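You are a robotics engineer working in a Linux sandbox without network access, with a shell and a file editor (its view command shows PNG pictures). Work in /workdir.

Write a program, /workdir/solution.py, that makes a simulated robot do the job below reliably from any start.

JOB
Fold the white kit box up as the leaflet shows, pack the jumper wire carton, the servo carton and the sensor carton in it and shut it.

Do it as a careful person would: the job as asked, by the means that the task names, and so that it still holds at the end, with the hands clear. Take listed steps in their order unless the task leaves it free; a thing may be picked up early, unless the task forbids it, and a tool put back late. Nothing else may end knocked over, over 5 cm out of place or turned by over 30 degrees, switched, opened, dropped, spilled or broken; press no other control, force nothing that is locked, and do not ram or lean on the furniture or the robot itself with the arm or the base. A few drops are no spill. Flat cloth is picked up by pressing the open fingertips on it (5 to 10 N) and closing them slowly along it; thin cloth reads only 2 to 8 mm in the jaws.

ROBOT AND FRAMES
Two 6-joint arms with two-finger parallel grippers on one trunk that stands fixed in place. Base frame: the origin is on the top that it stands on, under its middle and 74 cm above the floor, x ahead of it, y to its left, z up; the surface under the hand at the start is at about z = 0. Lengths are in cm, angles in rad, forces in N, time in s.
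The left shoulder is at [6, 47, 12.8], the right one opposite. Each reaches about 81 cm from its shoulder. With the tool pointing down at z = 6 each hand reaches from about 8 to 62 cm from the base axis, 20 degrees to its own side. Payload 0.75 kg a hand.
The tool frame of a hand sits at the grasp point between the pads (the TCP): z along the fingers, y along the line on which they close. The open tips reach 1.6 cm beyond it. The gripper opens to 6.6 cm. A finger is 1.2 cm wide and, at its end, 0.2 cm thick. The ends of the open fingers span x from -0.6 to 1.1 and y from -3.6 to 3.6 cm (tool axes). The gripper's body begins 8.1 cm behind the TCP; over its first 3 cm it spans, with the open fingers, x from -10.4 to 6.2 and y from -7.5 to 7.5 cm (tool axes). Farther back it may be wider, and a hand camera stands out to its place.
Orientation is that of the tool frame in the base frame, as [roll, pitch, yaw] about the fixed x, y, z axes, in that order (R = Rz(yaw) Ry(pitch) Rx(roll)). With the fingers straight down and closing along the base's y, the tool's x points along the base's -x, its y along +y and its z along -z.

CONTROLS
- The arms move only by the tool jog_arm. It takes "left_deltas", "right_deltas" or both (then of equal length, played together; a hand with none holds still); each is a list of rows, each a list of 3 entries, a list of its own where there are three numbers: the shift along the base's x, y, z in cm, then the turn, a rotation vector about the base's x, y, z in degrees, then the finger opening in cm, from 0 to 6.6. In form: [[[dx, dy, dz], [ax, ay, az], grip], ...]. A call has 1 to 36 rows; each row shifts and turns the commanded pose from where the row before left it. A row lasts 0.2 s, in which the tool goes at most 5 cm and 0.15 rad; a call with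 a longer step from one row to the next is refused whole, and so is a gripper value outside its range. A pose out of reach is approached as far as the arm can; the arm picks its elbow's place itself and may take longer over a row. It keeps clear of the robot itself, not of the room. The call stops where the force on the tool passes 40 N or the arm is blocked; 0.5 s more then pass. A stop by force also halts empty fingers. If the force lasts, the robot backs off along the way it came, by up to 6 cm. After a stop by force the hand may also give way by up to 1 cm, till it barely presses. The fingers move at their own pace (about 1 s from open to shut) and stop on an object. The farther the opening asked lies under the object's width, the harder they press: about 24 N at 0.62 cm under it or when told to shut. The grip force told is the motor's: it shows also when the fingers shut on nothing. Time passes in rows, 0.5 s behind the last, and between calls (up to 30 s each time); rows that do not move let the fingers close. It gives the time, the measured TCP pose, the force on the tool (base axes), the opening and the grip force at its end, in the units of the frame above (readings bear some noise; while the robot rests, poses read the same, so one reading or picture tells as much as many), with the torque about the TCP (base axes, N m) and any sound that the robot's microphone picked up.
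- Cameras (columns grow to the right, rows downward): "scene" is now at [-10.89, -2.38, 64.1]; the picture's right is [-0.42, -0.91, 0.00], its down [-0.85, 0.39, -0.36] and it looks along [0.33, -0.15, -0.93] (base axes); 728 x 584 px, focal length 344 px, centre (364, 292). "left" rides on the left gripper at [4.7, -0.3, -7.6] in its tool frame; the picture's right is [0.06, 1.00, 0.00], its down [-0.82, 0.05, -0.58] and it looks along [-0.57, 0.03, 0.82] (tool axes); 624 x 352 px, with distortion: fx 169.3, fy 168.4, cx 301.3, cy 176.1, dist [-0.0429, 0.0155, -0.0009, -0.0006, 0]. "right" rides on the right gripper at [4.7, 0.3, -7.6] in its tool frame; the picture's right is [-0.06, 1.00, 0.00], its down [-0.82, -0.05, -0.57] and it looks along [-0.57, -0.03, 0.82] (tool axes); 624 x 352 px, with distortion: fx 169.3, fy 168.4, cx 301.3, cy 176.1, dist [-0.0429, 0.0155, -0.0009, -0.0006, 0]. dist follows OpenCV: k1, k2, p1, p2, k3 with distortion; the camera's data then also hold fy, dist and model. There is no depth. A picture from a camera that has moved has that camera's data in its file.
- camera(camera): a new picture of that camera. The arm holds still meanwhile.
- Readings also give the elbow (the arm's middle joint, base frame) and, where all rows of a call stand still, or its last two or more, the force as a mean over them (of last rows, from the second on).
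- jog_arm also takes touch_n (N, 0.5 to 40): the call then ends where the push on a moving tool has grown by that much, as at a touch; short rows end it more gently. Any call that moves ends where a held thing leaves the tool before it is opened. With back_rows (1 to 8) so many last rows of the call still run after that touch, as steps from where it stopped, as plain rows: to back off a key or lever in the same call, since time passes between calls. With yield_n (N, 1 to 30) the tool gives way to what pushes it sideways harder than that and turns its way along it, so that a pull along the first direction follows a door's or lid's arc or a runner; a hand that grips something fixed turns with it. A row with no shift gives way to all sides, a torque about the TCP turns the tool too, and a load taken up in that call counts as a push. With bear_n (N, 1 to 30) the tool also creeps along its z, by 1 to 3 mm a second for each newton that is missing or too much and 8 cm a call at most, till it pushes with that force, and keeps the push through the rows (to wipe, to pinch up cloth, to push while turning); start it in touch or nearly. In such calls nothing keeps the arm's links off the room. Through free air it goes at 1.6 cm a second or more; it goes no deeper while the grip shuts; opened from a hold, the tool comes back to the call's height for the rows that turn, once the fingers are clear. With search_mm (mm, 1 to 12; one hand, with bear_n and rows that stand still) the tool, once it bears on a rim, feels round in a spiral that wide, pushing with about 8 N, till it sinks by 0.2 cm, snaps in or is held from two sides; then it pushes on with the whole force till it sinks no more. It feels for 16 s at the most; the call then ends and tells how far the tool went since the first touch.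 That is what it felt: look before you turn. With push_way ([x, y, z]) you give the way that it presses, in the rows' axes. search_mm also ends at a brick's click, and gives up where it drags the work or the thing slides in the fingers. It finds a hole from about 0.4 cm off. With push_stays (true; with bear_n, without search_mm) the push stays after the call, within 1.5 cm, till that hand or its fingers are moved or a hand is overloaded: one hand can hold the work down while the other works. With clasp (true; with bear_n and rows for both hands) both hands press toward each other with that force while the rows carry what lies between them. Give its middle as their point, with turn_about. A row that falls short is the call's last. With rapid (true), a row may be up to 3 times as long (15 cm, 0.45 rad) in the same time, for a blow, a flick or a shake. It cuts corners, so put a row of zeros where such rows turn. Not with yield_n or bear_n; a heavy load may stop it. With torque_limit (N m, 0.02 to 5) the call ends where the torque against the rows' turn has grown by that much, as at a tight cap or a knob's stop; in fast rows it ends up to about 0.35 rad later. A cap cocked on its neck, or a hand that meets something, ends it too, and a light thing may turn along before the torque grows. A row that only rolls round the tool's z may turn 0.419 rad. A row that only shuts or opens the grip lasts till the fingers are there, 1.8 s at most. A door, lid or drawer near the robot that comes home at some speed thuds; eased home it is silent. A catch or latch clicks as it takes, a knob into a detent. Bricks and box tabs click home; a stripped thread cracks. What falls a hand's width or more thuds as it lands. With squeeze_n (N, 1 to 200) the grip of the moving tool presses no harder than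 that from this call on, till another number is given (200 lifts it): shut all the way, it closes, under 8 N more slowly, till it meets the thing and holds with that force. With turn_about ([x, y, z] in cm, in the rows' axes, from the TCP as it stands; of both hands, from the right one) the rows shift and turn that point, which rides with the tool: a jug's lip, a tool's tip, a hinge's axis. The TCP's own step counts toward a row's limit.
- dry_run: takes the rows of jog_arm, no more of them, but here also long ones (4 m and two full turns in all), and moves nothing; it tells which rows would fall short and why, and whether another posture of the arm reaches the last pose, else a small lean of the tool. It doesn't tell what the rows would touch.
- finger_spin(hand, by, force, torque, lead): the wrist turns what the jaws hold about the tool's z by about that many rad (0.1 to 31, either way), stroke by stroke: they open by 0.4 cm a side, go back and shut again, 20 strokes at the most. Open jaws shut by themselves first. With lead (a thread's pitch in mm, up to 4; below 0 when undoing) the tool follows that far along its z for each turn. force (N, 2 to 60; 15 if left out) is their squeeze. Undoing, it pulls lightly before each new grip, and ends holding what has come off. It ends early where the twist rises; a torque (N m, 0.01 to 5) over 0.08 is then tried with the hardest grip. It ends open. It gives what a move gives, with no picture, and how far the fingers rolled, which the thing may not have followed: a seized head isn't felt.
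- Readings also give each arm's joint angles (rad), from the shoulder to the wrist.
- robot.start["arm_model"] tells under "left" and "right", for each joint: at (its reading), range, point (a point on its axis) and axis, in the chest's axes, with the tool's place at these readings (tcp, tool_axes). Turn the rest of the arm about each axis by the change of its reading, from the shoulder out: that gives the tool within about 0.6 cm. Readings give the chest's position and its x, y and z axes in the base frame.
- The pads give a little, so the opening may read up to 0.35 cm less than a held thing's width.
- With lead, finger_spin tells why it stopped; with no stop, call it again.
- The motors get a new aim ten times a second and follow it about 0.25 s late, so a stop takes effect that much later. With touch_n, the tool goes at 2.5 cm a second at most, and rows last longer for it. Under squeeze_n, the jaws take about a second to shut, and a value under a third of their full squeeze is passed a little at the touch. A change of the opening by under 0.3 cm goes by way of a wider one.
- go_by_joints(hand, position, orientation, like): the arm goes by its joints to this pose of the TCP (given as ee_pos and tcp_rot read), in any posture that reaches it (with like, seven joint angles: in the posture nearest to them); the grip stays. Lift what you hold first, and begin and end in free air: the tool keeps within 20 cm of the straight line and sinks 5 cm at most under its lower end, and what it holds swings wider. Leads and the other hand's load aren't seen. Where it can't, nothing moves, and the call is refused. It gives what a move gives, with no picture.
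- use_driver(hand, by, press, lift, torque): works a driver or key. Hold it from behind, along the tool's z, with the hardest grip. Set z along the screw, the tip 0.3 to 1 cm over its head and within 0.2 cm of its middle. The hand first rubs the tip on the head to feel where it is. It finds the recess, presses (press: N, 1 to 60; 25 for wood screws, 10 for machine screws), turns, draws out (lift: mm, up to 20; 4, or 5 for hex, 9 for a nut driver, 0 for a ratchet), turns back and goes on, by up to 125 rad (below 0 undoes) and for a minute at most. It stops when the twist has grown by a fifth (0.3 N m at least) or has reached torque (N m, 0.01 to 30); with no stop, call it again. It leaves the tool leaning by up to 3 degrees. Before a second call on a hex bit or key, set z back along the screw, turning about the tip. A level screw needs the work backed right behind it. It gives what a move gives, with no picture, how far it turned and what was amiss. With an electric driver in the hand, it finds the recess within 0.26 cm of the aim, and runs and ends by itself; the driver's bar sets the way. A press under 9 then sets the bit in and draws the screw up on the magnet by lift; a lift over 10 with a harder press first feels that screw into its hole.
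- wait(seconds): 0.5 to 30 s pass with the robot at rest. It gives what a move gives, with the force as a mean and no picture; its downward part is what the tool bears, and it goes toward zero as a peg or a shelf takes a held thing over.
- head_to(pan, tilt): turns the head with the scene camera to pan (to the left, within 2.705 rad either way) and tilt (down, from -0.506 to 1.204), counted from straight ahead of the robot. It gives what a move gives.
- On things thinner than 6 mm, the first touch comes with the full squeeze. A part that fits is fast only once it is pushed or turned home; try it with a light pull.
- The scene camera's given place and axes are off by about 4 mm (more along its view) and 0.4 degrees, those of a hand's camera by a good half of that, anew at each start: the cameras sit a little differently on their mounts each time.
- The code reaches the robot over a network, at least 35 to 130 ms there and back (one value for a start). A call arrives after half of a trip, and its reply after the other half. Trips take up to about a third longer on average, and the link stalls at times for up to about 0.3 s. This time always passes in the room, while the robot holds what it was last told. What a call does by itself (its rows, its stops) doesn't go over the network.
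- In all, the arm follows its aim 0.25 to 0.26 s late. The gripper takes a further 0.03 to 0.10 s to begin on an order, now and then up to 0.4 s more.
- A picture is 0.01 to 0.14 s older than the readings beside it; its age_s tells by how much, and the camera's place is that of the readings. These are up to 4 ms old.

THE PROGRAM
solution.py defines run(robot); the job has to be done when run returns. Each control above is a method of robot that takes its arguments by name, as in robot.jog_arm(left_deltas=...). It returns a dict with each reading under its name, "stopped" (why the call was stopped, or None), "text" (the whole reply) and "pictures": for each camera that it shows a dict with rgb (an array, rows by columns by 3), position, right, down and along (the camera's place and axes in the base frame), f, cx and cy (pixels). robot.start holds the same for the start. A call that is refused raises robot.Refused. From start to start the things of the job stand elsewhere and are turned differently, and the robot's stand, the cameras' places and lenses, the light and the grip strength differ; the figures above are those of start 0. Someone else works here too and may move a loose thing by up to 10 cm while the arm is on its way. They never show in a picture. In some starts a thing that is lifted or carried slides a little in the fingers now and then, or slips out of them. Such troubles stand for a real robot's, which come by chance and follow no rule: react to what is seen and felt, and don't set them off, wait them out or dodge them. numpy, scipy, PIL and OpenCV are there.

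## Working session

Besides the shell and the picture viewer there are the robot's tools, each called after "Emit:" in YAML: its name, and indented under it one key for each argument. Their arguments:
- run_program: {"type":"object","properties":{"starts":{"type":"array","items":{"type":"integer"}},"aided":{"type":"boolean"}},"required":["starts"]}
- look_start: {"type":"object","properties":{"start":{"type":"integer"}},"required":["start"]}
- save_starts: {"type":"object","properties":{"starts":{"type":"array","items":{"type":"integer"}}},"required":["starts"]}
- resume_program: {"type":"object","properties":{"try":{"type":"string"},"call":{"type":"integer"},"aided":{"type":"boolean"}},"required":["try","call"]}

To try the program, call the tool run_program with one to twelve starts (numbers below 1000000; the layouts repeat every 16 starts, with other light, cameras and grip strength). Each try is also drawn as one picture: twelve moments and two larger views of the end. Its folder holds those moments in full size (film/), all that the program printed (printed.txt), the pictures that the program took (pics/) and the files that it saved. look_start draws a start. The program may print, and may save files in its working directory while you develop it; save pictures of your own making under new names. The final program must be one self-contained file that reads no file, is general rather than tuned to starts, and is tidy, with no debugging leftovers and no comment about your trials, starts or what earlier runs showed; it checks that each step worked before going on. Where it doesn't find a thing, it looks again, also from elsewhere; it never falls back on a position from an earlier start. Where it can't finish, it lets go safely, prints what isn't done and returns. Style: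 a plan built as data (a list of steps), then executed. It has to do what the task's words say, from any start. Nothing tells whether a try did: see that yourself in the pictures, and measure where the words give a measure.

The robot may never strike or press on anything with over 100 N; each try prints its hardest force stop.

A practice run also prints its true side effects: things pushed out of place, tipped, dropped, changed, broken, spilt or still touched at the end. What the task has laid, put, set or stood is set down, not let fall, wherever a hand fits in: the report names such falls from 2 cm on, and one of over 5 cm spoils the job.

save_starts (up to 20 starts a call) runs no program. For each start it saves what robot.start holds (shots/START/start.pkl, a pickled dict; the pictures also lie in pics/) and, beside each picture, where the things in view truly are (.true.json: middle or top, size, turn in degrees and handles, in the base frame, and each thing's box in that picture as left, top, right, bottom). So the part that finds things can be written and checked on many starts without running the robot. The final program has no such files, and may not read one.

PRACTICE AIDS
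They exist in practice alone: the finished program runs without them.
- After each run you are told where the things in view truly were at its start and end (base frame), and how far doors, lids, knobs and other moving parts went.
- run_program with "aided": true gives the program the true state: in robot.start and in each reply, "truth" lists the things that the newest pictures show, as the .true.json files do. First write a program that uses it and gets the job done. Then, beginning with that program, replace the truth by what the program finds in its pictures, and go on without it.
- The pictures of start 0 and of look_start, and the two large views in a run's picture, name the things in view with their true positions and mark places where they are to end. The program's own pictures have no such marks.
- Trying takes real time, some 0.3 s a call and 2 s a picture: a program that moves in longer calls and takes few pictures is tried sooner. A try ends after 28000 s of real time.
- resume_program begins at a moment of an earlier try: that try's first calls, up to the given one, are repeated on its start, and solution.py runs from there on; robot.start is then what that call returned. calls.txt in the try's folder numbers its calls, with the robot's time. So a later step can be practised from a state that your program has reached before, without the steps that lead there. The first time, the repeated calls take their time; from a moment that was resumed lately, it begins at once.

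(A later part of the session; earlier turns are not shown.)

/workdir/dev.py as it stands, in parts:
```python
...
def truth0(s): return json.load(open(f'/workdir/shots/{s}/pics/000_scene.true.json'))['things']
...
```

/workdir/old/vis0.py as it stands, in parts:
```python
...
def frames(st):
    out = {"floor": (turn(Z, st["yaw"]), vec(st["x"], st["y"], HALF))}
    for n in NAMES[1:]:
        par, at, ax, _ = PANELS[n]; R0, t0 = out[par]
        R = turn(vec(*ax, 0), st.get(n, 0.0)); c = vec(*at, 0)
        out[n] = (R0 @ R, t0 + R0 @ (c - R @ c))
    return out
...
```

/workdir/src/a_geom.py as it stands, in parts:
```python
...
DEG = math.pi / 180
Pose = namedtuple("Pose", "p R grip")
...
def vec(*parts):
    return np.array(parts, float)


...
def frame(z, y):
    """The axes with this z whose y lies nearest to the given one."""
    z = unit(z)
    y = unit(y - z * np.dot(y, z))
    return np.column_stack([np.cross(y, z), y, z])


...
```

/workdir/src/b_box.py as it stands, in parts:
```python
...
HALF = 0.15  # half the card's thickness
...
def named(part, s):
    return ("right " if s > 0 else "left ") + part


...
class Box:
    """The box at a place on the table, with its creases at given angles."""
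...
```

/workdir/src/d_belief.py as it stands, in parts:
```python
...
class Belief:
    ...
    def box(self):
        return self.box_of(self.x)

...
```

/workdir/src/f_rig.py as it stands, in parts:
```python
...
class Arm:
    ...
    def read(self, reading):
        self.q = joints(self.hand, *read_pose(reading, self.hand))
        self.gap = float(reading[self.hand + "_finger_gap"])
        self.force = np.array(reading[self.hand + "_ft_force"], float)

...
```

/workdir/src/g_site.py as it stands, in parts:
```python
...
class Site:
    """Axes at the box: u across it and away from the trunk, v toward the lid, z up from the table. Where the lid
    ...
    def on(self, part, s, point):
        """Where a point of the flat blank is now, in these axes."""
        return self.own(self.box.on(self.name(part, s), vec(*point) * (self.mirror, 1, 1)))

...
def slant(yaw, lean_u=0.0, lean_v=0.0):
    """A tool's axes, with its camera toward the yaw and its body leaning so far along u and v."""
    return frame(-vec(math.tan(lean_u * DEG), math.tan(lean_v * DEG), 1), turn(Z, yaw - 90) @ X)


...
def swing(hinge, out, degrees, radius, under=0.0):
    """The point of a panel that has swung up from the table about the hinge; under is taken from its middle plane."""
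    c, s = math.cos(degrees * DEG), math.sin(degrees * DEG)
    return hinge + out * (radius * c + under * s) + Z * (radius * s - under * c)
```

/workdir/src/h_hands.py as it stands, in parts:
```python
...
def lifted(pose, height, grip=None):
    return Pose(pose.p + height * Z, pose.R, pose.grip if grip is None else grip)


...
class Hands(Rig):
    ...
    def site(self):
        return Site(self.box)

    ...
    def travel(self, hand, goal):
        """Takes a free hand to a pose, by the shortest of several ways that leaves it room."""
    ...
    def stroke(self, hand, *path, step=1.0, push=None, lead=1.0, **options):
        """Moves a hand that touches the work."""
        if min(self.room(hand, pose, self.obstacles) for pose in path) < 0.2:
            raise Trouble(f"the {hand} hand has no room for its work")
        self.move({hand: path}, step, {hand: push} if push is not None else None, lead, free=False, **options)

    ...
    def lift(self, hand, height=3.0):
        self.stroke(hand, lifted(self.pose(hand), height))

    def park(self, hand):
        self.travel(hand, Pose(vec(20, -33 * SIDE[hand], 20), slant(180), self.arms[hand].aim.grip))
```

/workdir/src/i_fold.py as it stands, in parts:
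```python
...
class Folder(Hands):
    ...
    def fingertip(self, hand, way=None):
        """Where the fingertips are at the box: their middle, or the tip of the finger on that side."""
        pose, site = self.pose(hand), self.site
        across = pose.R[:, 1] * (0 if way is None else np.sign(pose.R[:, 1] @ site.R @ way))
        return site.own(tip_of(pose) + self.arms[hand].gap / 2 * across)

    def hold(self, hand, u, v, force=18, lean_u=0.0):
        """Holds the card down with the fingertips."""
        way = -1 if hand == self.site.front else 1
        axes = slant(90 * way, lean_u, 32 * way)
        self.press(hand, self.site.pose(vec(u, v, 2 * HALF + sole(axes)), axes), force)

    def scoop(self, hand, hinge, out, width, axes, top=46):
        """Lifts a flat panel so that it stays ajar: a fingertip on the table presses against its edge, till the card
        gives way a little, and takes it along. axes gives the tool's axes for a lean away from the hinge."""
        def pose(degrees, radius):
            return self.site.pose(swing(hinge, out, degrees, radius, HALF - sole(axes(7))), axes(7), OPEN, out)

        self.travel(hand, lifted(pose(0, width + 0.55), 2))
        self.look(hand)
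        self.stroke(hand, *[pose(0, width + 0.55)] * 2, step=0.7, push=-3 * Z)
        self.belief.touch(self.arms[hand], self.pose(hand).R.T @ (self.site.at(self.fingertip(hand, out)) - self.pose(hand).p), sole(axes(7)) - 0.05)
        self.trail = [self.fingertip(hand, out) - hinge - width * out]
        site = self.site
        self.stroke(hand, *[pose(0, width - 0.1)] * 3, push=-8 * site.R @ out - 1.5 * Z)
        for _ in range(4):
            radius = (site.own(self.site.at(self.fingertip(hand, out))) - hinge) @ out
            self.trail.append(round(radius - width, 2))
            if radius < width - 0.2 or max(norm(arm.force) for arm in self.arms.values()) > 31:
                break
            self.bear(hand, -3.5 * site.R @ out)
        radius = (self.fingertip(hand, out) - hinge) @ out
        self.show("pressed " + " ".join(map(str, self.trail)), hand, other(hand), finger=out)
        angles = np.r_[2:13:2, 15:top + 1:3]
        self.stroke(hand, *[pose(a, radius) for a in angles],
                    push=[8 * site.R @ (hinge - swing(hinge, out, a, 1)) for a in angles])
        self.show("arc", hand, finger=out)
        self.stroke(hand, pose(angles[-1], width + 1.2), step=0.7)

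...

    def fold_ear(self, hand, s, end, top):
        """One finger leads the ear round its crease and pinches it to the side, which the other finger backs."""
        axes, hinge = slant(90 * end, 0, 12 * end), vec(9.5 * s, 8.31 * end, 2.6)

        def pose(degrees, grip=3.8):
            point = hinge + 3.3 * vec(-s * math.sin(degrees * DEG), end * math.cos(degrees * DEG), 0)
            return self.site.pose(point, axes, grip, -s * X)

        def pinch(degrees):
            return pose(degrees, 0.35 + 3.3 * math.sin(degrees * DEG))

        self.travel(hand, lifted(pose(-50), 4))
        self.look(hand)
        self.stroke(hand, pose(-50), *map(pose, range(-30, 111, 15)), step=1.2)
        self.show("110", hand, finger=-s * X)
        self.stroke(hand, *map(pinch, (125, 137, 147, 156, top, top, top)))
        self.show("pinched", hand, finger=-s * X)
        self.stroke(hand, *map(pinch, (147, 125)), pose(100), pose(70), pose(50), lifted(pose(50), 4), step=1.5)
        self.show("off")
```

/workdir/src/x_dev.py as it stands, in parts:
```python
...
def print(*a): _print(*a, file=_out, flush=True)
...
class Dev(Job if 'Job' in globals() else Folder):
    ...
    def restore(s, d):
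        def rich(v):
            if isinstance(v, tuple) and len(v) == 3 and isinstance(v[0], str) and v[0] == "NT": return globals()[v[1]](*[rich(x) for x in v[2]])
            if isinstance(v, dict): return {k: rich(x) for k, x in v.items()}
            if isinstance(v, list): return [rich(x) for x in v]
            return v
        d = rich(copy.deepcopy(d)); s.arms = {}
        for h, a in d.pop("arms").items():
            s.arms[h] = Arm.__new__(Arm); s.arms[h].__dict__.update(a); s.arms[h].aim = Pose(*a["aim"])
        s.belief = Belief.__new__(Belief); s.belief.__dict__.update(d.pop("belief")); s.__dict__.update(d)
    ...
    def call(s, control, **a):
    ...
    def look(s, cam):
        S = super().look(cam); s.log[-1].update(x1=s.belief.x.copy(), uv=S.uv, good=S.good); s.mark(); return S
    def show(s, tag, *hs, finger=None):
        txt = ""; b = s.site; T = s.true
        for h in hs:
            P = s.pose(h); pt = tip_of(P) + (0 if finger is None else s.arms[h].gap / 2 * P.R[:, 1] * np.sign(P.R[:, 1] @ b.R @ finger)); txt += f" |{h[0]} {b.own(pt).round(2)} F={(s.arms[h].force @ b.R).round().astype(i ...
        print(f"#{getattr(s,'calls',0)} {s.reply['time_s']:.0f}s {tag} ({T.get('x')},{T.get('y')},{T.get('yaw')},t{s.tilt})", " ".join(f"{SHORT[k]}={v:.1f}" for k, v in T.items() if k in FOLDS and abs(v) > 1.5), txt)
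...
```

Emit:
run_program:
  starts: [7,13]
  aided: true

```text
start 7: the program ran to its end; ended at 103 s after 38 calls; force stops 0; side effects: pack box is still touched; picture: runs/030_start7/film.png
truly, at the start (base frame, cm): white kit box middle [17.9, 11.6, 0.2], turned 4.0 degrees; jumper wire carton middle [17.7, -15.2, 0.9], turned -75.0 degrees; white kit box inside top [17.9, 11.8, 0.3], turned 4.0 degrees; servo carton middle [28.2, -17.9, 1.0], turned 138.0 degrees; sensor carton middle [1.0, -11.7, 1.0], turned 171.0 degrees; white kit box right side middle [29.6, 12.4, 0.2], turned to 0.0 degrees (shut 90.0, open 0.0); box leaflet middle [52.1, 13.6, 13.3], turned -103.0 degrees; white kit box right front ear middle [30.4, 1.2, 0.2], turned to -0.0 degrees (shut 90.0, open 0.0); white kit box right back ear middle [28.9, 23.5, 0.2], turned to 0.0 degrees (shut 90.0, open 0.0); white kit box front wall middle [18.7, 0.4, 0.2], turned to -0.0 degrees (shut 90.0, open 0.0); white kit box wall top middle [18.9, -2.5, 0.2], turned to -0.0 degrees (shut 90.0, open 0.0); white kit box inner wall middle [19.1, -5.3, 0.2], turned to -0.0 degrees (shut 90.0, open 0.0); white kit box back wall middle [17.2, 22.8, 0.2], turned to -0.0 degrees (shut 90.0, open 0.0); white kit box right lid wing middle [27.1, 34.5, 0.2], turned to 0.0 degrees (shut 90.0, open 0.0); white kit box left side middle [6.2, 10.8, 0.2], turned to 0.0 degrees (shut 90.0, open 0.0); white kit box left front ear middle [7.0, -0.4, 0.2], turned to -0.0 degrees (shut 90.0, open 0.0)
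truly, at the end (base frame, cm): white kit box middle [16.9, 12.3, 0.2], turned 4.0 degrees; jumper wire carton middle [17.7, -15.2, 0.9], turned -75.0 degrees; white kit box inside top [16.9, 12.5, 0.3], turned 4.0 degrees; servo carton middle [28.2, -17.9, 1.0], turned 138.0 degrees; sensor carton middle [1.0, -11.7, 1.0], turned 171.0 degrees; white kit box right side middle [26.4, 13.0, 2.7], turned to 81.6 degrees (shut 90.0, open 0.0); white kit box left side middle [5.2, 11.4, 0.2], turned to 0.3 degrees (shut 90.0, open 0.0); white kit box right front ear middle [27.3, 1.8, 2.7], turned to -0.9 degrees (shut 90.0, open 0.0); white kit box left front ear middle [6.1, 0.2, 0.2], turned to 0.2 degrees (shut 90.0, open 0.0); white kit box front wall middle [17.8, 1.1, 0.2], turned to 0.1 degrees (shut 90.0, open 0.0); white kit box left back ear middle [4.4, 22.5, 0.2], turned to 0.0 degrees (shut 90.0, open 0.0); white kit box right back ear middle [25.6, 24.2, 2.7], turned to -0.9 degrees (shut 90.0, open 0.0); white kit box back wall middle [16.0, 23.5, 0.2], turned to 0.1 degrees (shut 90.0, open 0.0); white kit box wall top middle [18.0, -1.8, 0.2], turned to -0.0 degrees (shut 90.0, open 0.0); white kit box inner wall middle [18.2, -4.6, 0.2], turned to -0.0 degrees (shut 90.0, open 0.0); white kit box left lid wing middle [4.5, 33.7, 0.2], turned to 0.0 degrees (shut 90.0, open 0.0)
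truly, parts that move: white kit box right side turns from 90 (shut) to 0 (open) degrees: 0 at the start, 0 to 137.1 on the way, 81.6 at the end; white kit box right front ear turns from 90 (shut) to 0 (open) degrees: -0 at the start, -5.5 to -0 on the way, -0.9 at the end; white kit box right back ear turns from 90 (shut) to 0 (open) degrees: 0 at the start, -5.5 to 0.1 on the way, -0.9 at the end; white kit box front wall turns from 90 (shut) to 0 (open) degrees: -0 at the start, -0 to 0.2 on the way, 0.1 at the end; white kit box wall top turns from 90 (shut) to 0 (open) degrees: -0 at the start, -0 to -0 on the way, -0 at the end; white kit box inner wall turns from 90 (shut) to 0 (open) degrees: -0 at the start, -0 to -0 on the way, -0 at the end; white kit box back wall turns from 90 (shut) to 0 (open) degrees: -0 at the start, -0 to 0.1 on the way, 0.1 at the end; white kit box right lid wing turns from 90 (shut) to 0 (open) degrees: 0 at the start, 0 to 0 on the way, 0 at the end

start 13: the program ran to its end; ended at 213 s after 70 calls; force stops 0; side effects: pack box is still touched; picture: runs/030_start13/film.png
truly, at the start (base frame, cm): white kit box middle [18.2, 14.4, 0.2], turned -1.0 degrees; jumper wire carton middle [11.3, -16.4, 0.9], turned -61.0 degrees; white kit box inside top [18.2, 14.6, 0.3], turned -1.0 degrees; servo carton middle [1.3, -18.0, 1.0], turned -139.0 degrees; sensor carton middle [31.7, -15.8, 1.0], turned 161.0 degrees; box leaflet middle [48.7, 17.8, 13.3], turned -70.0 degrees; white kit box right side middle [29.9, 14.3, 0.2], turned to 0.0 degrees (shut 90.0, open 0.0); white kit box right front ear middle [29.8, 3.0, 0.2], turned to -0.0 degrees (shut 90.0, open 0.0); white kit box inner wall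 middle [18.0, -2.5, 0.2], turned to -0.0 degrees (shut 90.0, open 0.0); white kit box right back ear middle [30.1, 25.5, 0.2], turned to 0.0 degrees (shut 90.0, open 0.0); white kit box front wall middle [18.1, 3.2, 0.2], turned to -0.0 degrees (shut 90.0, open 0.0); white kit box wall top middle [18.0, 0.3, 0.2], turned to -0.0 degrees (shut 90.0, open 0.0); white kit box back wall middle [18.4, 25.7, 0.2], turned to -0.0 degrees (shut 90.0, open 0.0); label printer power button middle [48.1, -40.2, 8.3], slid to -0.0 (shut 0.0, open 0.2); white kit box right lid wing middle [29.2, 36.6, 0.2], turned to 0.0 degrees (shut 90.0, open 0.0); white kit box left side middle [6.5, 14.6, 0.2], turned to 0.0 degrees (shut 90.0, open 0.0)
truly, at the end (base frame, cm): white kit box middle [18.6, 14.1, 0.2], turned -3.0 degrees; jumper wire carton middle [11.3, -16.4, 0.9], turned -61.0 degrees; white kit box inside top [18.6, 14.2, 0.3], turned -3.0 degrees; servo carton middle [1.3, -18.0, 1.0], turned -139.0 degrees; sensor carton middle [31.7, -15.8, 1.0], turned 161.0 degrees; white kit box right front ear middle [27.6, 2.4, 2.7], turned to 1.5 degrees (shut 90.0, open 0.0); white kit box back wall middle [19.1, 25.3, 0.2], turned to 0.1 degrees (shut 90.0, open 0.0); white kit box left side middle [9.2, 14.5, 2.7], turned to 83.8 degrees (shut 90.0, open 0.0); white kit box right side middle [28.2, 13.6, 2.7], turned to 81.3 degrees (shut 90.0, open 0.0); white kit box front wall middle [18.1, 2.8, 0.2], turned to -0.0 degrees (shut 90.0, open 0.0); white kit box left back ear middle [9.8, 25.6, 2.7], turned to 1.2 degrees (shut 90.0, open 0.0); white kit box right back ear middle [28.7, 24.8, 2.7], turned to -1.1 degrees (shut 90.0, open 0.0); white kit box wall top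 middle [18.0, -0.1, 0.2], turned to 0.1 degrees (shut 90.0, open 0.0); white kit box inner wall middle [17.9, -2.9, 0.2], turned to 1.2 degrees (shut 90.0, open 0.0); white kit box lid middle [19.6, 36.0, 0.2], turned to -0.2 degrees (shut 90.0, open 0.0); white kit box left front ear middle [8.7, 3.2, 2.7], turned to -1.0 degrees (shut 90.0, open 0.0)
truly, parts that move: white kit box right side turns from 90 (shut) to 0 (open) degrees: 0 at the start, 0 to 135.9 on the way, 81.3 at the end; white kit box right front ear turns from 90 (shut) to 0 (open) degrees: -0 at the start, -3.1 to 1.5 on the way, 1.5 at the end; white kit box inner wall turns from 90 (shut) to 0 (open) degrees: -0 at the start, -0 to 1.2 on the way, 1.2 at the end; white kit box right back ear turns from 90 (shut) to 0 (open) degrees: 0 at the start, -3 to 1.2 on the way, -1.1 at the end; white kit box front wall turns from 90 (shut) to 0 (open) degrees: -0 at the start, -0 to 1 on the way, -0 at the end; white kit box wall top turns from 90 (shut) to 0 (open) degrees: -0 at the start, -0 to 0.4 on the way, 0.1 at the end; white kit box back wall turns from 90 (shut) to 0 (open) degrees: -0 at the start, -0 to 1.1 on the way, 0.1 at the end; label printer power button slides from 0 (shut) to 2 (open) mm: -0 at the start, -0 to -0 on the way, -0 at the end
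```

```bash
cd /workdir; ./last
```

```text
== /workdir/runs/030_start13
#14 24s pressed [ 0.28  0.19 -0.18] -0.12 -0.21 (18.2,14.6,-1.0,t0)   |l [14.15 -0.42 -0.03] F=[14 -2 -3] g=6.6 |r [-5.93 -0.49 -0.14] F=[-1 -3 18] g=0.0
#15 28s arc (17.7,14.8,0.0,t0)   |l [12.32 -0.74  2.52] F=[  9 -11  -4] g=6.6
#18 37s over (17.7,14.8,0.0,t0)   |l [ 5.83 -0.36  2.38] F=[ 10 -10  -2] g=3.0
#25 45s pressed [ 0.5   0.23 -0.18] -0.07 -0.1 -0.21 (17.6,14.8,0.0,t0)   |l [14.15 -0.44 -0.04] F=[20 -5  0] g=6.6 |r [-5.95 -0.5  -0.12] F=[-5  0 17] g=0.0
#26 49s arc (17.2,14.9,1.0,t2) S+=23.1 S-=2.3  |l [13.72 -0.45  2.79] F=[ 20 -11  -4] g=6.6
#29 57s over (17.2,14.9,1.0,t0) S+=135.5 be+=-1.6  |l [ 6.43 -0.34  2.98] F=[11 -5  6] g=3.0
#31 90s off (17.2,14.9,1.0,t0) S+=80.9 
#40 108s pressed [-0.51  0.11 -0.2 ] -0.08 -0.42 (17.7,14.8,1.0,t0) S+=80.7  |l [-14.14  -0.19  -0.02] F=[-13 -12   0] g=6.6 |r [ 5.77 -0.25  0.45] F=[ 4  3 14] g=0.0
#41 112s arc (18.3,14.8,0.0,t1) S+=80.6 S-=31.7  |l [-13.47  -0.22   2.9 ] F=[-7  2 -9] g=6.6
#44 120s over (18.2,14.8,0.0,t0) S+=80.6 S-=137.1 be-=-3.5 fe-=-3.5  |l [-6.2  -0.34  3.03] F=[-7  1 13] g=3.0
#46 153s off (18.2,14.8,0.0,t0) S+=80.6 S-=84.0 
#51 164s hold (18.2,14.7,0.0,t0) S+=80.5 S-=83.9  |r [-0.2  -2.69  0.14] F=[ 2  8 16] g=0.0
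#54 172s 110 (17.9,14.6,1.0,t0) S+=133.0 S-=83.8  |l [7.28 7.47 2.7 ] F=[-3  7  1] g=3.8
#55 175s pinched (17.9,14.6,1.0,t0) S+=110.0 S-=83.8  |l [8.87 5.2  2.62] F=[-7  8  0] g=1.2
#56 177s off (17.7,14.7,2.0,t0) S+=81.5 S-=83.7 
#59 183s 110 (18.5,14.4,0.0,t0) S+=80.7 S-=134.6  |l [-7.37  7.58  2.44] F=[-2 11  4] g=3.8
#60 186s pinched (18.5,14.4,0.0,t0) S+=80.7 S-=109.3  |l [-8.92  5.02  2.59] F=[-2 10  0] g=0.9
#61 188s off (18.7,14.5,-2.0,t0) S+=80.7 S-=84.6 
#65 200s hold (18.7,14.1,-2.0,t0) S+=80.6 S-=83.9  |l [-0.    3.25  0.57] F=[ 1  3 14] g=0.0
#68 209s 110 (18.7,14.1,-2.0,t0) S+=135.2 be+=-1.6 S-=83.9  |r [ 7.34 -7.89  3.13] F=[ -3 -21   2] g=3.8
#69 211s pinched (18.7,14.1,-2.0,t0) S+=114.6 S-=83.9  |r [ 9.14 -5.25  2.74] F=[ -8 -24   0] g=1.2
#70 213s off (18.6,14.1,-3.0,t0) S+=81.7 S-=83.8 
Traceback (most recent call last):
  File "solution.py", line 1050, in run
    try: experiment(A)
  File "solution.py", line 1065, in experiment
    for s, top in ((1, 165), (-1, 172)): A.fold_ear(F, s, -1, top)
  File "solution.py", line 959, in fold_ear
    self.travel(hand, lifted(pose(-50), 4))
  File "solution.py", line 829, in travel
    raise Trouble(f"the {hand} hand has no room where it has to go")
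<run_path>.Trouble: the right hand has no room where it has to go

== /workdir/runs/030_start7
#13 22s pressed [ 0.33  0.02 -0.17] -0.04 -0.19 -0.42 (17.6,12.1,4.0,t0)   |l [14.23 -0.21 -0.05] F=[18 -4  1] g=6.6 |r [-5.91 -0.25  1.25] F=[-4 -3 19] g=0.0
#14 26s arc (17.4,12.2,5.0,t0) S+=2.3  |l [11.95 -0.51  2.68] F=[  7 -12  -4] g=6.6
#17 35s over (17.4,12.2,5.0,t0) S+=3.3  |l [ 5.86 -0.02  2.53] F=[ 6 -8  0] g=3.0
#25 43s pressed [ 0.36  0.24 -0.18] -0.08 -0.1 -0.17 -0.41 (17.1,12.2,4.0,t0) S+=3.3  |l [14.15  0.03 -0.02] F=[23 -5  1] g=6.6 |r [-5.87 -0.27  1.26] F=[-6 -3 18] g=0.0
#26 47s arc (16.8,12.2,4.0,t0) S+=40.2  |l [13.07 -0.01  2.96] F=[ 15 -13  -4] g=6.6
#29 55s over (16.8,12.2,4.0,t0) S+=135.6  |l [6.52 0.11 2.86] F=[11 -4  7] g=3.0
#31 88s off (16.8,12.2,4.0,t0) S+=81.7 
ine 1061, in experiment
    for s in (1, -1): A.fold_side(s)
  File "solution.py", line 944, in fold_side
    self.bend(site.back, site.name("side", s), hinge, s * X, 5.11, lambda lean: slant(90, s * lean, 0.6 * (lean - 7)), 140, 30)
  File "solution.py", line 926, in bend
    self.scoop(hand, hinge, out, width, axes)
  File "solution.py", line 901, in scoop
    self.stroke(hand, *[pose(0, width + 0.55)] * 2, step=0.7, push=-3 * Z)
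  File "solution.py", line 858, in stroke
    raise Trouble(f"the {hand} hand has no room for its work")
<run_path>.Trouble: the left hand has no room for its work
```

```bash
cd /workdir; ls runs/030_start13 runs/030_start13/film runs/030_start13/pics; sed -n 50,58p runs/030_start13/calls.txt | cut -c1-200; python3 - <<'E'
exec(open('/workdir/dev.py').read())
for t in truth0(13):
    if 'ear' in t['name'] or 'side' in t['name'] or t['name']=='white kit box': print(t)
E
```

```text
runs/030_start13:
calls.txt
film
film.png
log.pkl
out.txt
pics
printed.txt
solution.py
state.pkl

runs/030_start13/film:
00_0s.png
01_6s.png
02_20s.png
03_37s.png
04_49s.png
05_88s.png
06_106s.png
07_121s.png
08_160s.png
09_179s.png
10_200s.png
11_213s.png

runs/030_start13/pics:
000_left.json
000_left.png
000_right.json
000_right.png
000_scene.json
000_scene.png
006_scene.json
006_scene.png
014_left.json
014_left.png
026_left.json
026_left.png
048_left.json
048_left.png
070_left.json
070_left.png
076_left.json
076_left.png
087_right.json
087_right.png
50 162.8 s jog_arm
51 163.7 s jog_arm
52 168.7 s jog_arm
53 168.8 s camera
54 172.4 s jog_arm
55 174.7 s jog_arm
56 177.1 s jog_arm
57 179.5 s jog_arm
58 179.6 s camera
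{'name': 'white kit box', 'centre': [18.2, 14.4, 0.2], 'size': [18.3, 17.3, 0.3], 'yaw': -1.0, 'tilt': 0, 'foot_top_z': [0.0, 0.3], 'box': [271, 247, 346, 315]}
{'name': 'white kit box inside', 'top': [18.2, 14.6, 0.3], 'size': [15.6, 13.6], 'yaw': -1.0}
{'name': 'white kit box right side', 'centre': [29.9, 14.3, 0.2], 'moves': 'turns', 'axis': [-0.01, -1.0, 0.0], 'pivot': [27.4, 14.3, 0.2], 'now': 0.0, 'shut_open': [90.0, 0.0], 'box': [282, 230, 346, 248]}
{'name': 'white kit box right front ear', 'centre': [29.8, 3.0, 0.2], 'handles': [[29.3, 0.8, 0.2]], 'moves': 'turns', 'axis': [-1.0, 0.01, 0.0], 'pivot': [29.9, 6.0, 0.2], 'now': -0.0, 'shut_open': [90.0, 0.0], 'box': [345, 232, 368, 248]}
{'name': 'white kit box right back ear', 'centre': [30.1, 25.5, 0.2], 'handles': [[29.7, 27.7, 0.2]], 'moves': 'turns', 'axis': [1.0, -0.01, 0.0], 'pivot': [30.1, 22.6, 0.2], 'now': 0.0, 'shut_open': [90.0, 0.0], 'box': [261, 231, 285, 246]}
{'name': 'white kit box left side', 'centre': [6.5, 14.6, 0.2], 'moves': 'turns', 'axis': [0.01, 1.0, 0.0], 'pivot': [9.1, 14.6, 0.2], 'now': 0.0, 'shut_open': [90.0, 0.0], 'box': [269, 313, 342, 335]}
```

View /workdir/runs/030_start13/film.png

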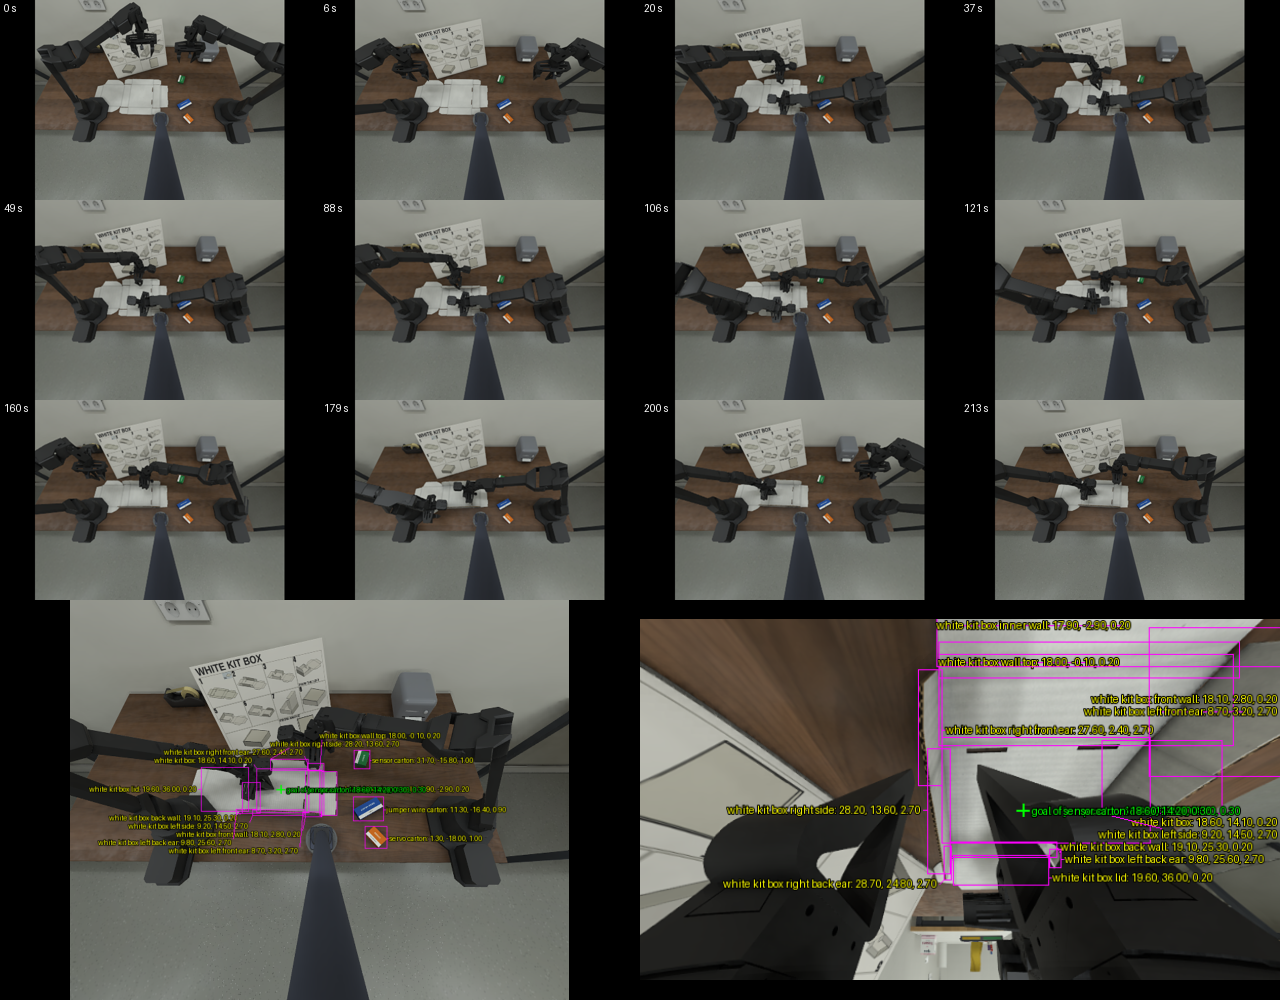

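```bash
cd /workdir; cp runs/030_start13/state.pkl state.pkl; python3 - <<'E'
p='src/i_fold.py'; s=open(p).read()
s=s.replace("angles = np.r_[2:13:2, 15:top + 1:3]","angles = (2, 5, 10, 17, 25, 34, 44)")
s=s.replace("axes, top=46):","axes):")
a=s.index("    def fold_ear(")
s=s[:a]+'''    def fold_ear(self, hand, s, end, top, seconds):
        """Leads an ear round its crease with the fingertips, low down, so that the side hardly feels it."""
        def pose(degrees, radius=4.2):
            c, n = math.cos(degrees * DEG), math.sin(degrees * DEG)
            along, out = vec(-s * n, end * c, 0), vec(s * c, end * n, 0)
            return self.site.pose(vec(9.3 * s, 8.31 * end, 1.2) + radius * along + 0.5 * out,
                                  slant(yaw, *(20 * out[:2])))

        yaw = -90 if hand == self.site.front else 90
        self.travel(hand, lifted(pose(-22), 6))
        self.look(hand)
        self.stroke(hand, pose(-22), step=1.5)
        for part in np.split(np.linspace(-10, top, 15), 5):
            self.stroke(hand, *map(pose, part), step=1.2)
            self.look("scene"); self.show("ear %d" % part[-1], hand)
        self.call("wait", seconds=seconds)
        self.stroke(hand, *map(pose, np.linspace(top - 15, 60, 5)), lifted(pose(60), 6), step=1.5)
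        self.look(hand); self.show("off")
'''
open(p,'w').write(s)
p='src/x_dev.py'; s=open(p).read()
s=s.replace('''s.arms[h].aim = Pose(*a["aim"])''','''s.arms[h].aim = Pose(*a["aim"]); s.arms[h].__dict__.setdefault("known", True)''')
open(p,'w').write(s)
E
cat > exp/e11.py <<'E'
def experiment(A):
    S = A.site; F, L = S.front, S.back
    A.fold_ear(L, 1, 1, 150, 1)
    A.fold_ear(L, -1, 1, 150, 20)
    A.park(L); A.look("scene"); A.show("done")
E
./mk e11
```

```text
(no output)
```

Emit:
resume_program:
  try: "030_start13"
  call: 51
  aided: true

```text
start 13: the program ran to its end; ended at 175 s after 9 calls; force stops 0; side effects: pack box is still touched; pack box right back ear is still touched; picture: runs/031_start13/film.png
truly, at the start (base frame, cm): white kit box middle [18.2, 14.4, 0.2], turned -1.0 degrees; jumper wire carton middle [11.3, -16.4, 0.9], turned -61.0 degrees; white kit box inside top [18.2, 14.6, 0.3], turned -1.0 degrees; servo carton middle [1.3, -18.0, 1.0], turned -139.0 degrees; sensor carton middle [31.7, -15.8, 1.0], turned 161.0 degrees; box leaflet middle [48.7, 17.8, 13.3], turned -70.0 degrees; white kit box right side middle [29.9, 14.3, 0.2], turned to 0.0 degrees (shut 90.0, open 0.0); white kit box right front ear middle [29.8, 3.0, 0.2], turned to -0.0 degrees (shut 90.0, open 0.0); white kit box inner wall middle [18.0, -2.5, 0.2], turned to -0.0 degrees (shut 90.0, open 0.0); white kit box right back ear middle [30.1, 25.5, 0.2], turned to 0.0 degrees (shut 90.0, open 0.0); white kit box front wall middle [18.1, 3.2, 0.2], turned to -0.0 degrees (shut 90.0, open 0.0); white kit box wall top middle [18.0, 0.3, 0.2], turned to -0.0 degrees (shut 90.0, open 0.0); white kit box back wall middle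 [18.4, 25.7, 0.2], turned to -0.0 degrees (shut 90.0, open 0.0); label printer power button middle [48.1, -40.2, 8.3], slid to -0.0 (shut 0.0, open 0.2); white kit box right lid wing middle [29.2, 36.6, 0.2], turned to 0.0 degrees (shut 90.0, open 0.0); white kit box left side middle [6.5, 14.6, 0.2], turned to 0.0 degrees (shut 90.0, open 0.0)
truly, at the end (base frame, cm): white kit box middle [16.8, 14.2, 0.4], turned 5.0 degrees; jumper wire carton middle [11.3, -16.4, 0.9], turned -61.0 degrees; white kit box inside top [16.8, 14.4, 0.6], turned 5.0 degrees; servo carton middle [1.3, -18.0, 1.0], turned -139.0 degrees; sensor carton middle [31.7, -15.8, 1.0], turned 161.0 degrees; white kit box right back ear middle [23.1, 25.6, 2.7], turned to 24.0 degrees (shut 90.0, open 0.0); white kit box back wall middle [15.9, 25.4, 0.4], turned to -7.5 degrees (shut 90.0, open 0.0); white kit box right side middle [25.1, 14.8, 2.8], turned to 109.5 degrees (shut 90.0, open 0.0); white kit box left side middle [7.5, 13.3, 3.0], turned to 83.7 degrees (shut 90.0, open 0.0); white kit box front wall middle [17.8, 3.0, 0.2], turned to 1.8 degrees (shut 90.0, open 0.0); white kit box right lid wing middle [25.7, 37.2, 0.2], turned to 0.2 degrees (shut 90.0, open 0.0); white kit box wall top middle [18.0, 0.1, 0.2], turned to 0.0 degrees (shut 90.0, open 0.0); white kit box left front ear middle [8.4, 2.1, 2.6], turned to -0.4 degrees (shut 90.0, open 0.0); white kit box lid middle [15.1, 36.0, 0.2], turned to 5.8 degrees (shut 90.0, open 0.0); white kit box inner wall middle [18.2, -2.7, 0.2], turned to 0.0 degrees (shut 90.0, open 0.0); white kit box left back ear middle [6.5, 24.5, 3.3], turned to -0.5 degrees (shut 90.0, open 0.0)
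truly, parts that move: white kit box right side turns from 90 (shut) to 0 (open) degrees: 0 at the start, 0 to 135.9 on the way, 109.5 at the end; white kit box right front ear turns from 90 (shut) to 0 (open) degrees: -0 at the start, -3.1 to -0 on the way, -1 at the end; white kit box inner wall turns from 90 (shut) to 0 (open) degrees: -0 at the start, -0 to -0 on the way, 0 at the end; white kit box right back ear turns from 90 (shut) to 0 (open) degrees: 0 at the start, -3 to 24 on the way, 24 at the end; white kit box front wall turns from 90 (shut) to 0 (open) degrees: -0 at the start, -0 to 1.8 on the way, 1.8 at the end; white kit box wall top turns from 90 (shut) to 0 (open) degrees: -0 at the start, -0 to -0 on the way, 0 at the end; white kit box back wall turns from 90 (shut) to 0 (open) degrees: -0 at the start, -7.5 to 1.1 on the way, -7.5 at the end; label printer power button slides from 0 (shut) to 2 (open) mm: -0 at the start, -0 to -0 on the way, -0 at the end
```

```bash
cd /workdir; ./last
```

```text
== /workdir/runs/031_start13
resumed 163.7 163.7
#56 172s ear 12 (18.2,14.7,0.0,t0) S+=93.1 be+=8.9 S-=83.9  |l [ 8.86 12.63  0.79] F=[10 -6 -3] g=0.0
#58 173s ear 47 (17.9,14.8,1.0,t1) S+=101.1 be+=22.0 B=-2.8 S-=83.9 L=2.2  |l [ 7.9  11.79  0.97] F=[16  0  0] g=0.0
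#60 175s ear 81 (16.9,14.2,5.0,t2) S+=109.5 be+=24.0 F=1.8 B=-7.5 S-=83.7 L=5.8  |l [ 8.19 10.44  1.27] F=[22 12  4] g=0.0
Traceback (most recent call last):
  File "solution.py", line 1049, in run
    try: experiment(A)
  File "solution.py", line 1060, in experiment
    A.fold_ear(L, 1, 1, 150, 1)
  File "solution.py", line 961, in fold_ear
    self.stroke(hand, *map(pose, part), step=1.2)
  File "solution.py", line 858, in stroke
    raise Trouble(f"the {hand} hand has no room for its work")
<run_path>.Trouble: the left hand has no room for its work
```

```bash
cd /workdir; cp runs/030_start13/state.pkl state.pkl; python3 - <<'E'
p='src/i_fold.py'; s=open(p).read()
a=s.index("    def fold_ear(")
s=s[:a]+'''    def fold_ear(self, hand, s, end, top, seconds):
        """Pinches an ear and turns it about its crease. The side leans out a little, so the ear clears the floor."""
        side, ear = named("side", s), named("back ear" if end > 0 else "front ear", s)

        def pose(degrees, grip, lean=84):
            shape = Box(0, 0, 0, {side: lean, ear: degrees})
            axes = shape.frames[ear][0] @ frame(-s * X, -s * end * Z)
            return self.site.pose(shape.on(ear, (12.1 * s, 12.4 * end, 0)), axes, grip)

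        self.travel(hand, lifted(pose(0, 2.6), 4))
        self.look(hand)
        self.stroke(hand, pose(0, 2.6), *[pose(0, 0)] * 4)
        self.show("grip", hand)
        for part in np.split(np.linspace(10, top, 15), 5):
            self.stroke(hand, *[pose(a, 0) for a in part], step=1.2)
            self.look("scene"); self.show("ear %d" % part[-1], hand)
        self.call("wait", seconds=seconds)
        self.stroke(hand, *[pose(a, 0) for a in np.linspace(top - 10, 90, 6)], *[pose(90, 2.6)] * 3, lifted(pose(90, 2.6), 4), step=1.2)
        self.look(hand); self.show("off")
'''
open(p,'w').write(s)
E
cat > exp/e11.py <<'E'
def experiment(A):
    S = A.site; F, L = S.front, S.back
    for s, sec in ((1, 1), (-1, 20)):
        A.lift(F); A.hold(F, -3 * s, -6)
        A.fold_ear(L, s, 1, 150, sec); A.park(L)
    A.look("scene"); A.show("done")
E
./mk e11; python3 - <<'E'
exec(open('/workdir/dev.py').read())
for s in (1,-1):
  for end in (1,-1):
    ear=named("back ear" if end > 0 else "front ear", s); sh=Box(0,0,0,{named("side",s):84}); print(s,end,(sh.frames[ear][0]@frame(-s*X,-s*end*Z))[:,0], slant(90*end)[:,0])
E
```

```text
1 1 [0. 1. 0.] [0. 1. 0.]
1 -1 [ 0. -1.  0.] [ 0. -1.  0.]
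-1 1 [0. 1. 0.] [0. 1. 0.]
-1 -1 [ 0. -1.  0.] [ 0. -1.  0.]
```

Emit:
resume_program:
  try: "030_start13"
  call: 51
  aided: true

```text
start 13: the program ran to its end; ended at 255 s after 44 calls; force stops 0; side effects: pack box is still touched; picture: runs/032_start13/film.png
truly, at the start (base frame, cm): white kit box middle [18.2, 14.4, 0.2], turned -1.0 degrees; jumper wire carton middle [11.3, -16.4, 0.9], turned -61.0 degrees; white kit box inside top [18.2, 14.6, 0.3], turned -1.0 degrees; servo carton middle [1.3, -18.0, 1.0], turned -139.0 degrees; sensor carton middle [31.7, -15.8, 1.0], turned 161.0 degrees; box leaflet middle [48.7, 17.8, 13.3], turned -70.0 degrees; white kit box right side middle [29.9, 14.3, 0.2], turned to 0.0 degrees (shut 90.0, open 0.0); white kit box right front ear middle [29.8, 3.0, 0.2], turned to -0.0 degrees (shut 90.0, open 0.0); white kit box inner wall middle [18.0, -2.5, 0.2], turned to -0.0 degrees (shut 90.0, open 0.0); white kit box right back ear middle [30.1, 25.5, 0.2], turned to 0.0 degrees (shut 90.0, open 0.0); white kit box front wall middle [18.1, 3.2, 0.2], turned to -0.0 degrees (shut 90.0, open 0.0); white kit box wall top middle [18.0, 0.3, 0.2], turned to -0.0 degrees (shut 90.0, open 0.0); white kit box back wall middle [18.4, 25.7, 0.2], turned to -0.0 degrees (shut 90.0, open 0.0); label printer power button middle [48.1, -40.2, 8.3], slid to -0.0 (shut 0.0, open 0.2); white kit box right lid wing middle [29.2, 36.6, 0.2], turned to 0.0 degrees (shut 90.0, open 0.0); white kit box left side middle [6.5, 14.6, 0.2], turned to 0.0 degrees (shut 90.0, open 0.0)
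truly, at the end (base frame, cm): white kit box middle [18.0, 14.7, 0.2], turned 1.0 degrees; jumper wire carton middle [11.3, -16.4, 0.9], turned -61.0 degrees; white kit box inside top [18.0, 14.9, 0.3], turned 1.0 degrees; servo carton middle [1.3, -18.0, 1.0], turned -139.0 degrees; white kit box front wall middle [18.1, 3.5, 0.2], turned to 0.2 degrees (shut 90.0, open 0.0); white kit box wall top middle [18.2, 0.6, 0.2], turned to -0.0 degrees (shut 90.0, open 0.0); white kit box right front ear middle [27.7, 3.6, 2.7], turned to -1.0 degrees (shut 90.0, open 0.0); white kit box right side middle [27.5, 14.9, 2.7], turned to 81.0 degrees (shut 90.0, open 0.0); white kit box inner wall middle [18.2, -2.2, 0.2], turned to 0.0 degrees (shut 90.0, open 0.0); white kit box left front ear middle [8.7, 3.4, 2.7], turned to -0.4 degrees (shut 90.0, open 0.0); white kit box left side middle [8.5, 14.6, 2.7], turned to 83.3 degrees (shut 90.0, open 0.0); white kit box right back ear middle [24.6, 23.5, 3.1], turned to 81.8 degrees (shut 90.0, open 0.0); white kit box left back ear middle [11.3, 23.0, 3.0], turned to 89.5 degrees (shut 90.0, open 0.0); white kit box back wall middle [17.8, 26.0, 0.2], turned to 0.0 degrees (shut 90.0, open 0.0); white kit box lid middle [17.7, 36.7, 0.2], turned to -0.0 degrees (shut 90.0, open 0.0); white kit box right lid wing middle [28.4, 37.1, 0.2], turned to 0.1 degrees (shut 90.0, open 0.0)
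truly, parts that move: white kit box right side turns from 90 (shut) to 0 (open) degrees: 0 at the start, 0 to 84.8 on the way, 81 at the end; white kit box right front ear turns from 90 (shut) to 0 (open) degrees: -0 at the start, -1.1 to -0 on the way, -1 at the end; white kit box inner wall turns from 90 (shut) to 0 (open) degrees: -0 at the start, -0 to -0 on the way, 0 at the end; white kit box right back ear turns from 90 (shut) to 0 (open) degrees: 0 at the start, -1.1 to 148.7 on the way, 81.8 at the end; white kit box front wall turns from 90 (shut) to 0 (open) degrees: -0 at the start, -0 to 0.2 on the way, 0.2 at the end; white kit box wall top turns from 90 (shut) to 0 (open) degrees: -0 at the start, -0 to -0 on the way, -0 at the end; white kit box back wall turns from 90 (shut) to 0 (open) degrees: -0 at the start, -0.2 to 0.1 on the way, 0 at the end; label printer power button slides from 0 (shut) to 2 (open) mm: -0 at the start, -0 to -0 on the way, -0 at the end
```

```bash
cd /workdir; ./last
```

```text
== /workdir/runs/032_start13
resumed 163.7 163.7
#58 177s grip (18.1,14.6,0.0,t0) S+=84.8 S-=83.9  |l [ 9.52 12.57  2.91] F=[ 4 -2  5] g=0.2
#60 179s ear 30 (18.1,14.6,0.0,t0) S+=83.6 be+=30.7 S-=83.9  |l [ 7.45 11.97  3.12] F=[ 9 -6  0] g=0.2
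#62 181s ear 60 (18.1,14.6,0.0,t0) S+=83.5 be+=60.0 S-=83.9  |l [ 5.85 10.41  3.32] F=[-8  9 -2] g=0.2
#64 183s ear 90 (18.1,14.6,0.0,t0) S+=83.2 be+=89.2 S-=83.9  |l [5.14 8.34 3.41] F=[-7  7 -3] g=0.2
#66 185s ear 120 (18.1,14.7,0.0,t0) S+=82.6 be+=118.5 S-=83.9  |l [5.69 6.05 3.38] F=[-7  5  1] g=0.2
#68 187s ear 150 (18.0,14.7,1.0,t0) S+=82.2 be+=148.2 S-=83.9  |l [7.32 4.45 3.19] F=[-9  5 -3] g=0.2
#71 194s off (18.0,14.8,1.0,t0) S+=81.1 be+=81.9 S-=83.9 
#79 209s grip (18.0,14.6,1.0,t0) S+=81.1 be+=81.8 S-=83.9  |l [-9.41 12.46  3.01] F=[-1  0 10] g=0.2
#81 211s ear 30 (18.0,14.6,1.0,t0) S+=81.1 be+=81.8 S-=84.0 be-=30.2  |l [-7.28 11.91  3.26] F=[-1 16  4] g=0.2
#83 213s ear 60 (18.0,14.6,1.0,t0) S+=81.1 be+=81.8 S-=84.0 be-=59.9  |l [-5.72 10.36  3.42] F=[ 0 10  3] g=0.2
#85 216s ear 90 (18.0,14.6,1.0,t0) S+=81.1 be+=81.8 S-=83.9 be-=89.1  |l [-5.14  8.28  3.48] F=[ 0  9 -4] g=0.2
#87 218s ear 120 (18.0,14.7,1.0,t0) S+=81.1 be+=81.8 S-=83.3 be-=118.2  |l [-5.62  6.16  3.5 ] F=[ 3  5 -1] g=0.2
#89 220s ear 150 (18.0,14.7,1.0,t0) S+=81.1 be+=81.8 S-=82.6 be-=148.6  |l [-7.15  4.61  3.31] F=[ 2  5 -3] g=0.2
#92 245s off (18.0,14.7,1.0,t0) S+=81.0 be+=81.8 S-=83.3 be-=89.6 
#95 255s done (18.0,14.7,1.0,t0) S+=81.0 be+=81.8 S-=83.3 be-=89.5 
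```

```bash
cd /workdir
python3 - <<'E'
p='src/i_fold.py'; s=open(p).read()
s=s.replace('''        for part in np.split(np.linspace(10, top, 15), 5):
            self.stroke(hand, *[pose(a, 0) for a in part], step=1.2)
            self.look("scene"); self.show("ear %d" % part[-1], hand)
''','''        self.stroke(hand, *[pose(a, 0) for a in np.linspace(10, top, 15)], step=1.2)
''')
s=s.replace('''        self.show("grip", hand)
''','')
s+='''
    def shift(self, hand, s, v, x, y, yaw):
        """Takes the box by a standing side to another place on the table."""
        def pose(site, grip):
            shape = Box(0, 0, 0, {named("side", s): 84})
            axes = shape.frames[named("side", s)][0] @ frame(-s * X, -s * end * Z)
            return site.pose(shape.on(named("side", s), (12.1 * s, v, 0)), axes, grip)

        end, goal = -1 if hand == self.site.front else 1, Site(Box(x, y, yaw))
        self.travel(hand, lifted(pose(self.site, 2.6), 4))
        self.look(hand)
        self.stroke(hand, pose(self.site, 2.6), *[pose(self.site, 0)] * 4)
        self.stroke(hand, pose(goal, 0), *[pose(goal, 2.6)] * 3, lifted(pose(goal, 2.6), 4))

    def on_inner_wall(self, wall, curl, along, lean, grip, finger):
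        """The pose with a fingertip on the inner wall's outer face, so far from its crease."""
        shape = Box(0, 0, 0, {"front": wall, "top": curl / 2, "inner": curl / 2})
        return self.site.pose(shape.on("inner", (self.middle, -14.45 - along, -0.2)), slant(0, 0, -lean), grip, finger)

    def raise_front(self):
        hand = self.site.front
        self.hold(self.site.back, 0, 5)
        self.middle = self.fingertip(self.site.back)[0]
        hinge, axes = vec(self.middle, -14.3, HALF), lambda lean: slant(0, 0, -lean)
        for _ in range(4):
            self.scoop(hand, hinge, -Y, 4.95, axes)
            self.stroke(hand, *[self.site.pose(swing(hinge, -Y, a, r, 0.1), axes(26), 3.0, -Y) for a, r in ((40, 6.5), (20, 6.2), (4, 6))], step=1.5)
            self.show("ajar")
            states = np.array([(0, 5), (8, 14), (20, 25), (41, 43), (60, 60), (80, 78), (92, 95)])
            for state in states:
                self.stroke(hand, self.on_inner_wall(*state, 3.9, 26, 3.0, -Y)); self.show(str(state), hand, finger=-Y)
            if self.box.folds["front"] > 40:
                break
            self.lift(hand)
        self.call("wait", seconds=3)
        self.stroke(hand, *[self.on_inner_wall(*state, 3.9, 26, 3.0, -Y) for state in states[:1:-1]], step=1.5)
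        self.show("off")

    def roll_front(self):
        hand = self.site.front
        self.travel(hand, self.on_inner_wall(25, 30, 3.3, 40, 2.0, Y))
        for wall, curl, lean, grip in ((45, 45, 40, 4.6), (70, 60, 40, 4.6), (90, 85, 39, 4.85), (90, 110, 28, 4.3), (90, 135, 17, 3.35),
                                       (90, 160, 7, 2.1), (90, 180, 0, 0.9), (90, 180, 0, 0)):
            self.stroke(hand, self.on_inner_wall(wall, curl, 3.3, lean, grip, Y), step=0.6); self.show(f"{wall} {curl}", hand, finger=Y)
        pose = self.pose(hand)
        self.stroke(hand, *[pose._replace(grip=3.0)] * 3); self.show("open")
        self.lift(hand, 5)
'''
open(p,'w').write(s)
E
cat > exp/e12.py <<'E'
def experiment(A):
    S = A.site; F, L = S.front, S.back
    A.lift(F, 6); A.shift(F, 1, -3, 22, 13, 0); A.look("scene"); A.show("shifted"); A.park(F)
    for s in (1, -1):
        A.hold(L, -3 * s, 5)
        A.fold_ear(F, s, -1, 150, 18); A.park(F); A.lift(L)
    A.look("scene"); A.show("ears done")
    A.raise_front(); A.look(F); A.roll_front(); A.park(F); A.look("scene"); A.show("done")
E
./mk e12
```

```text
(no output)
```

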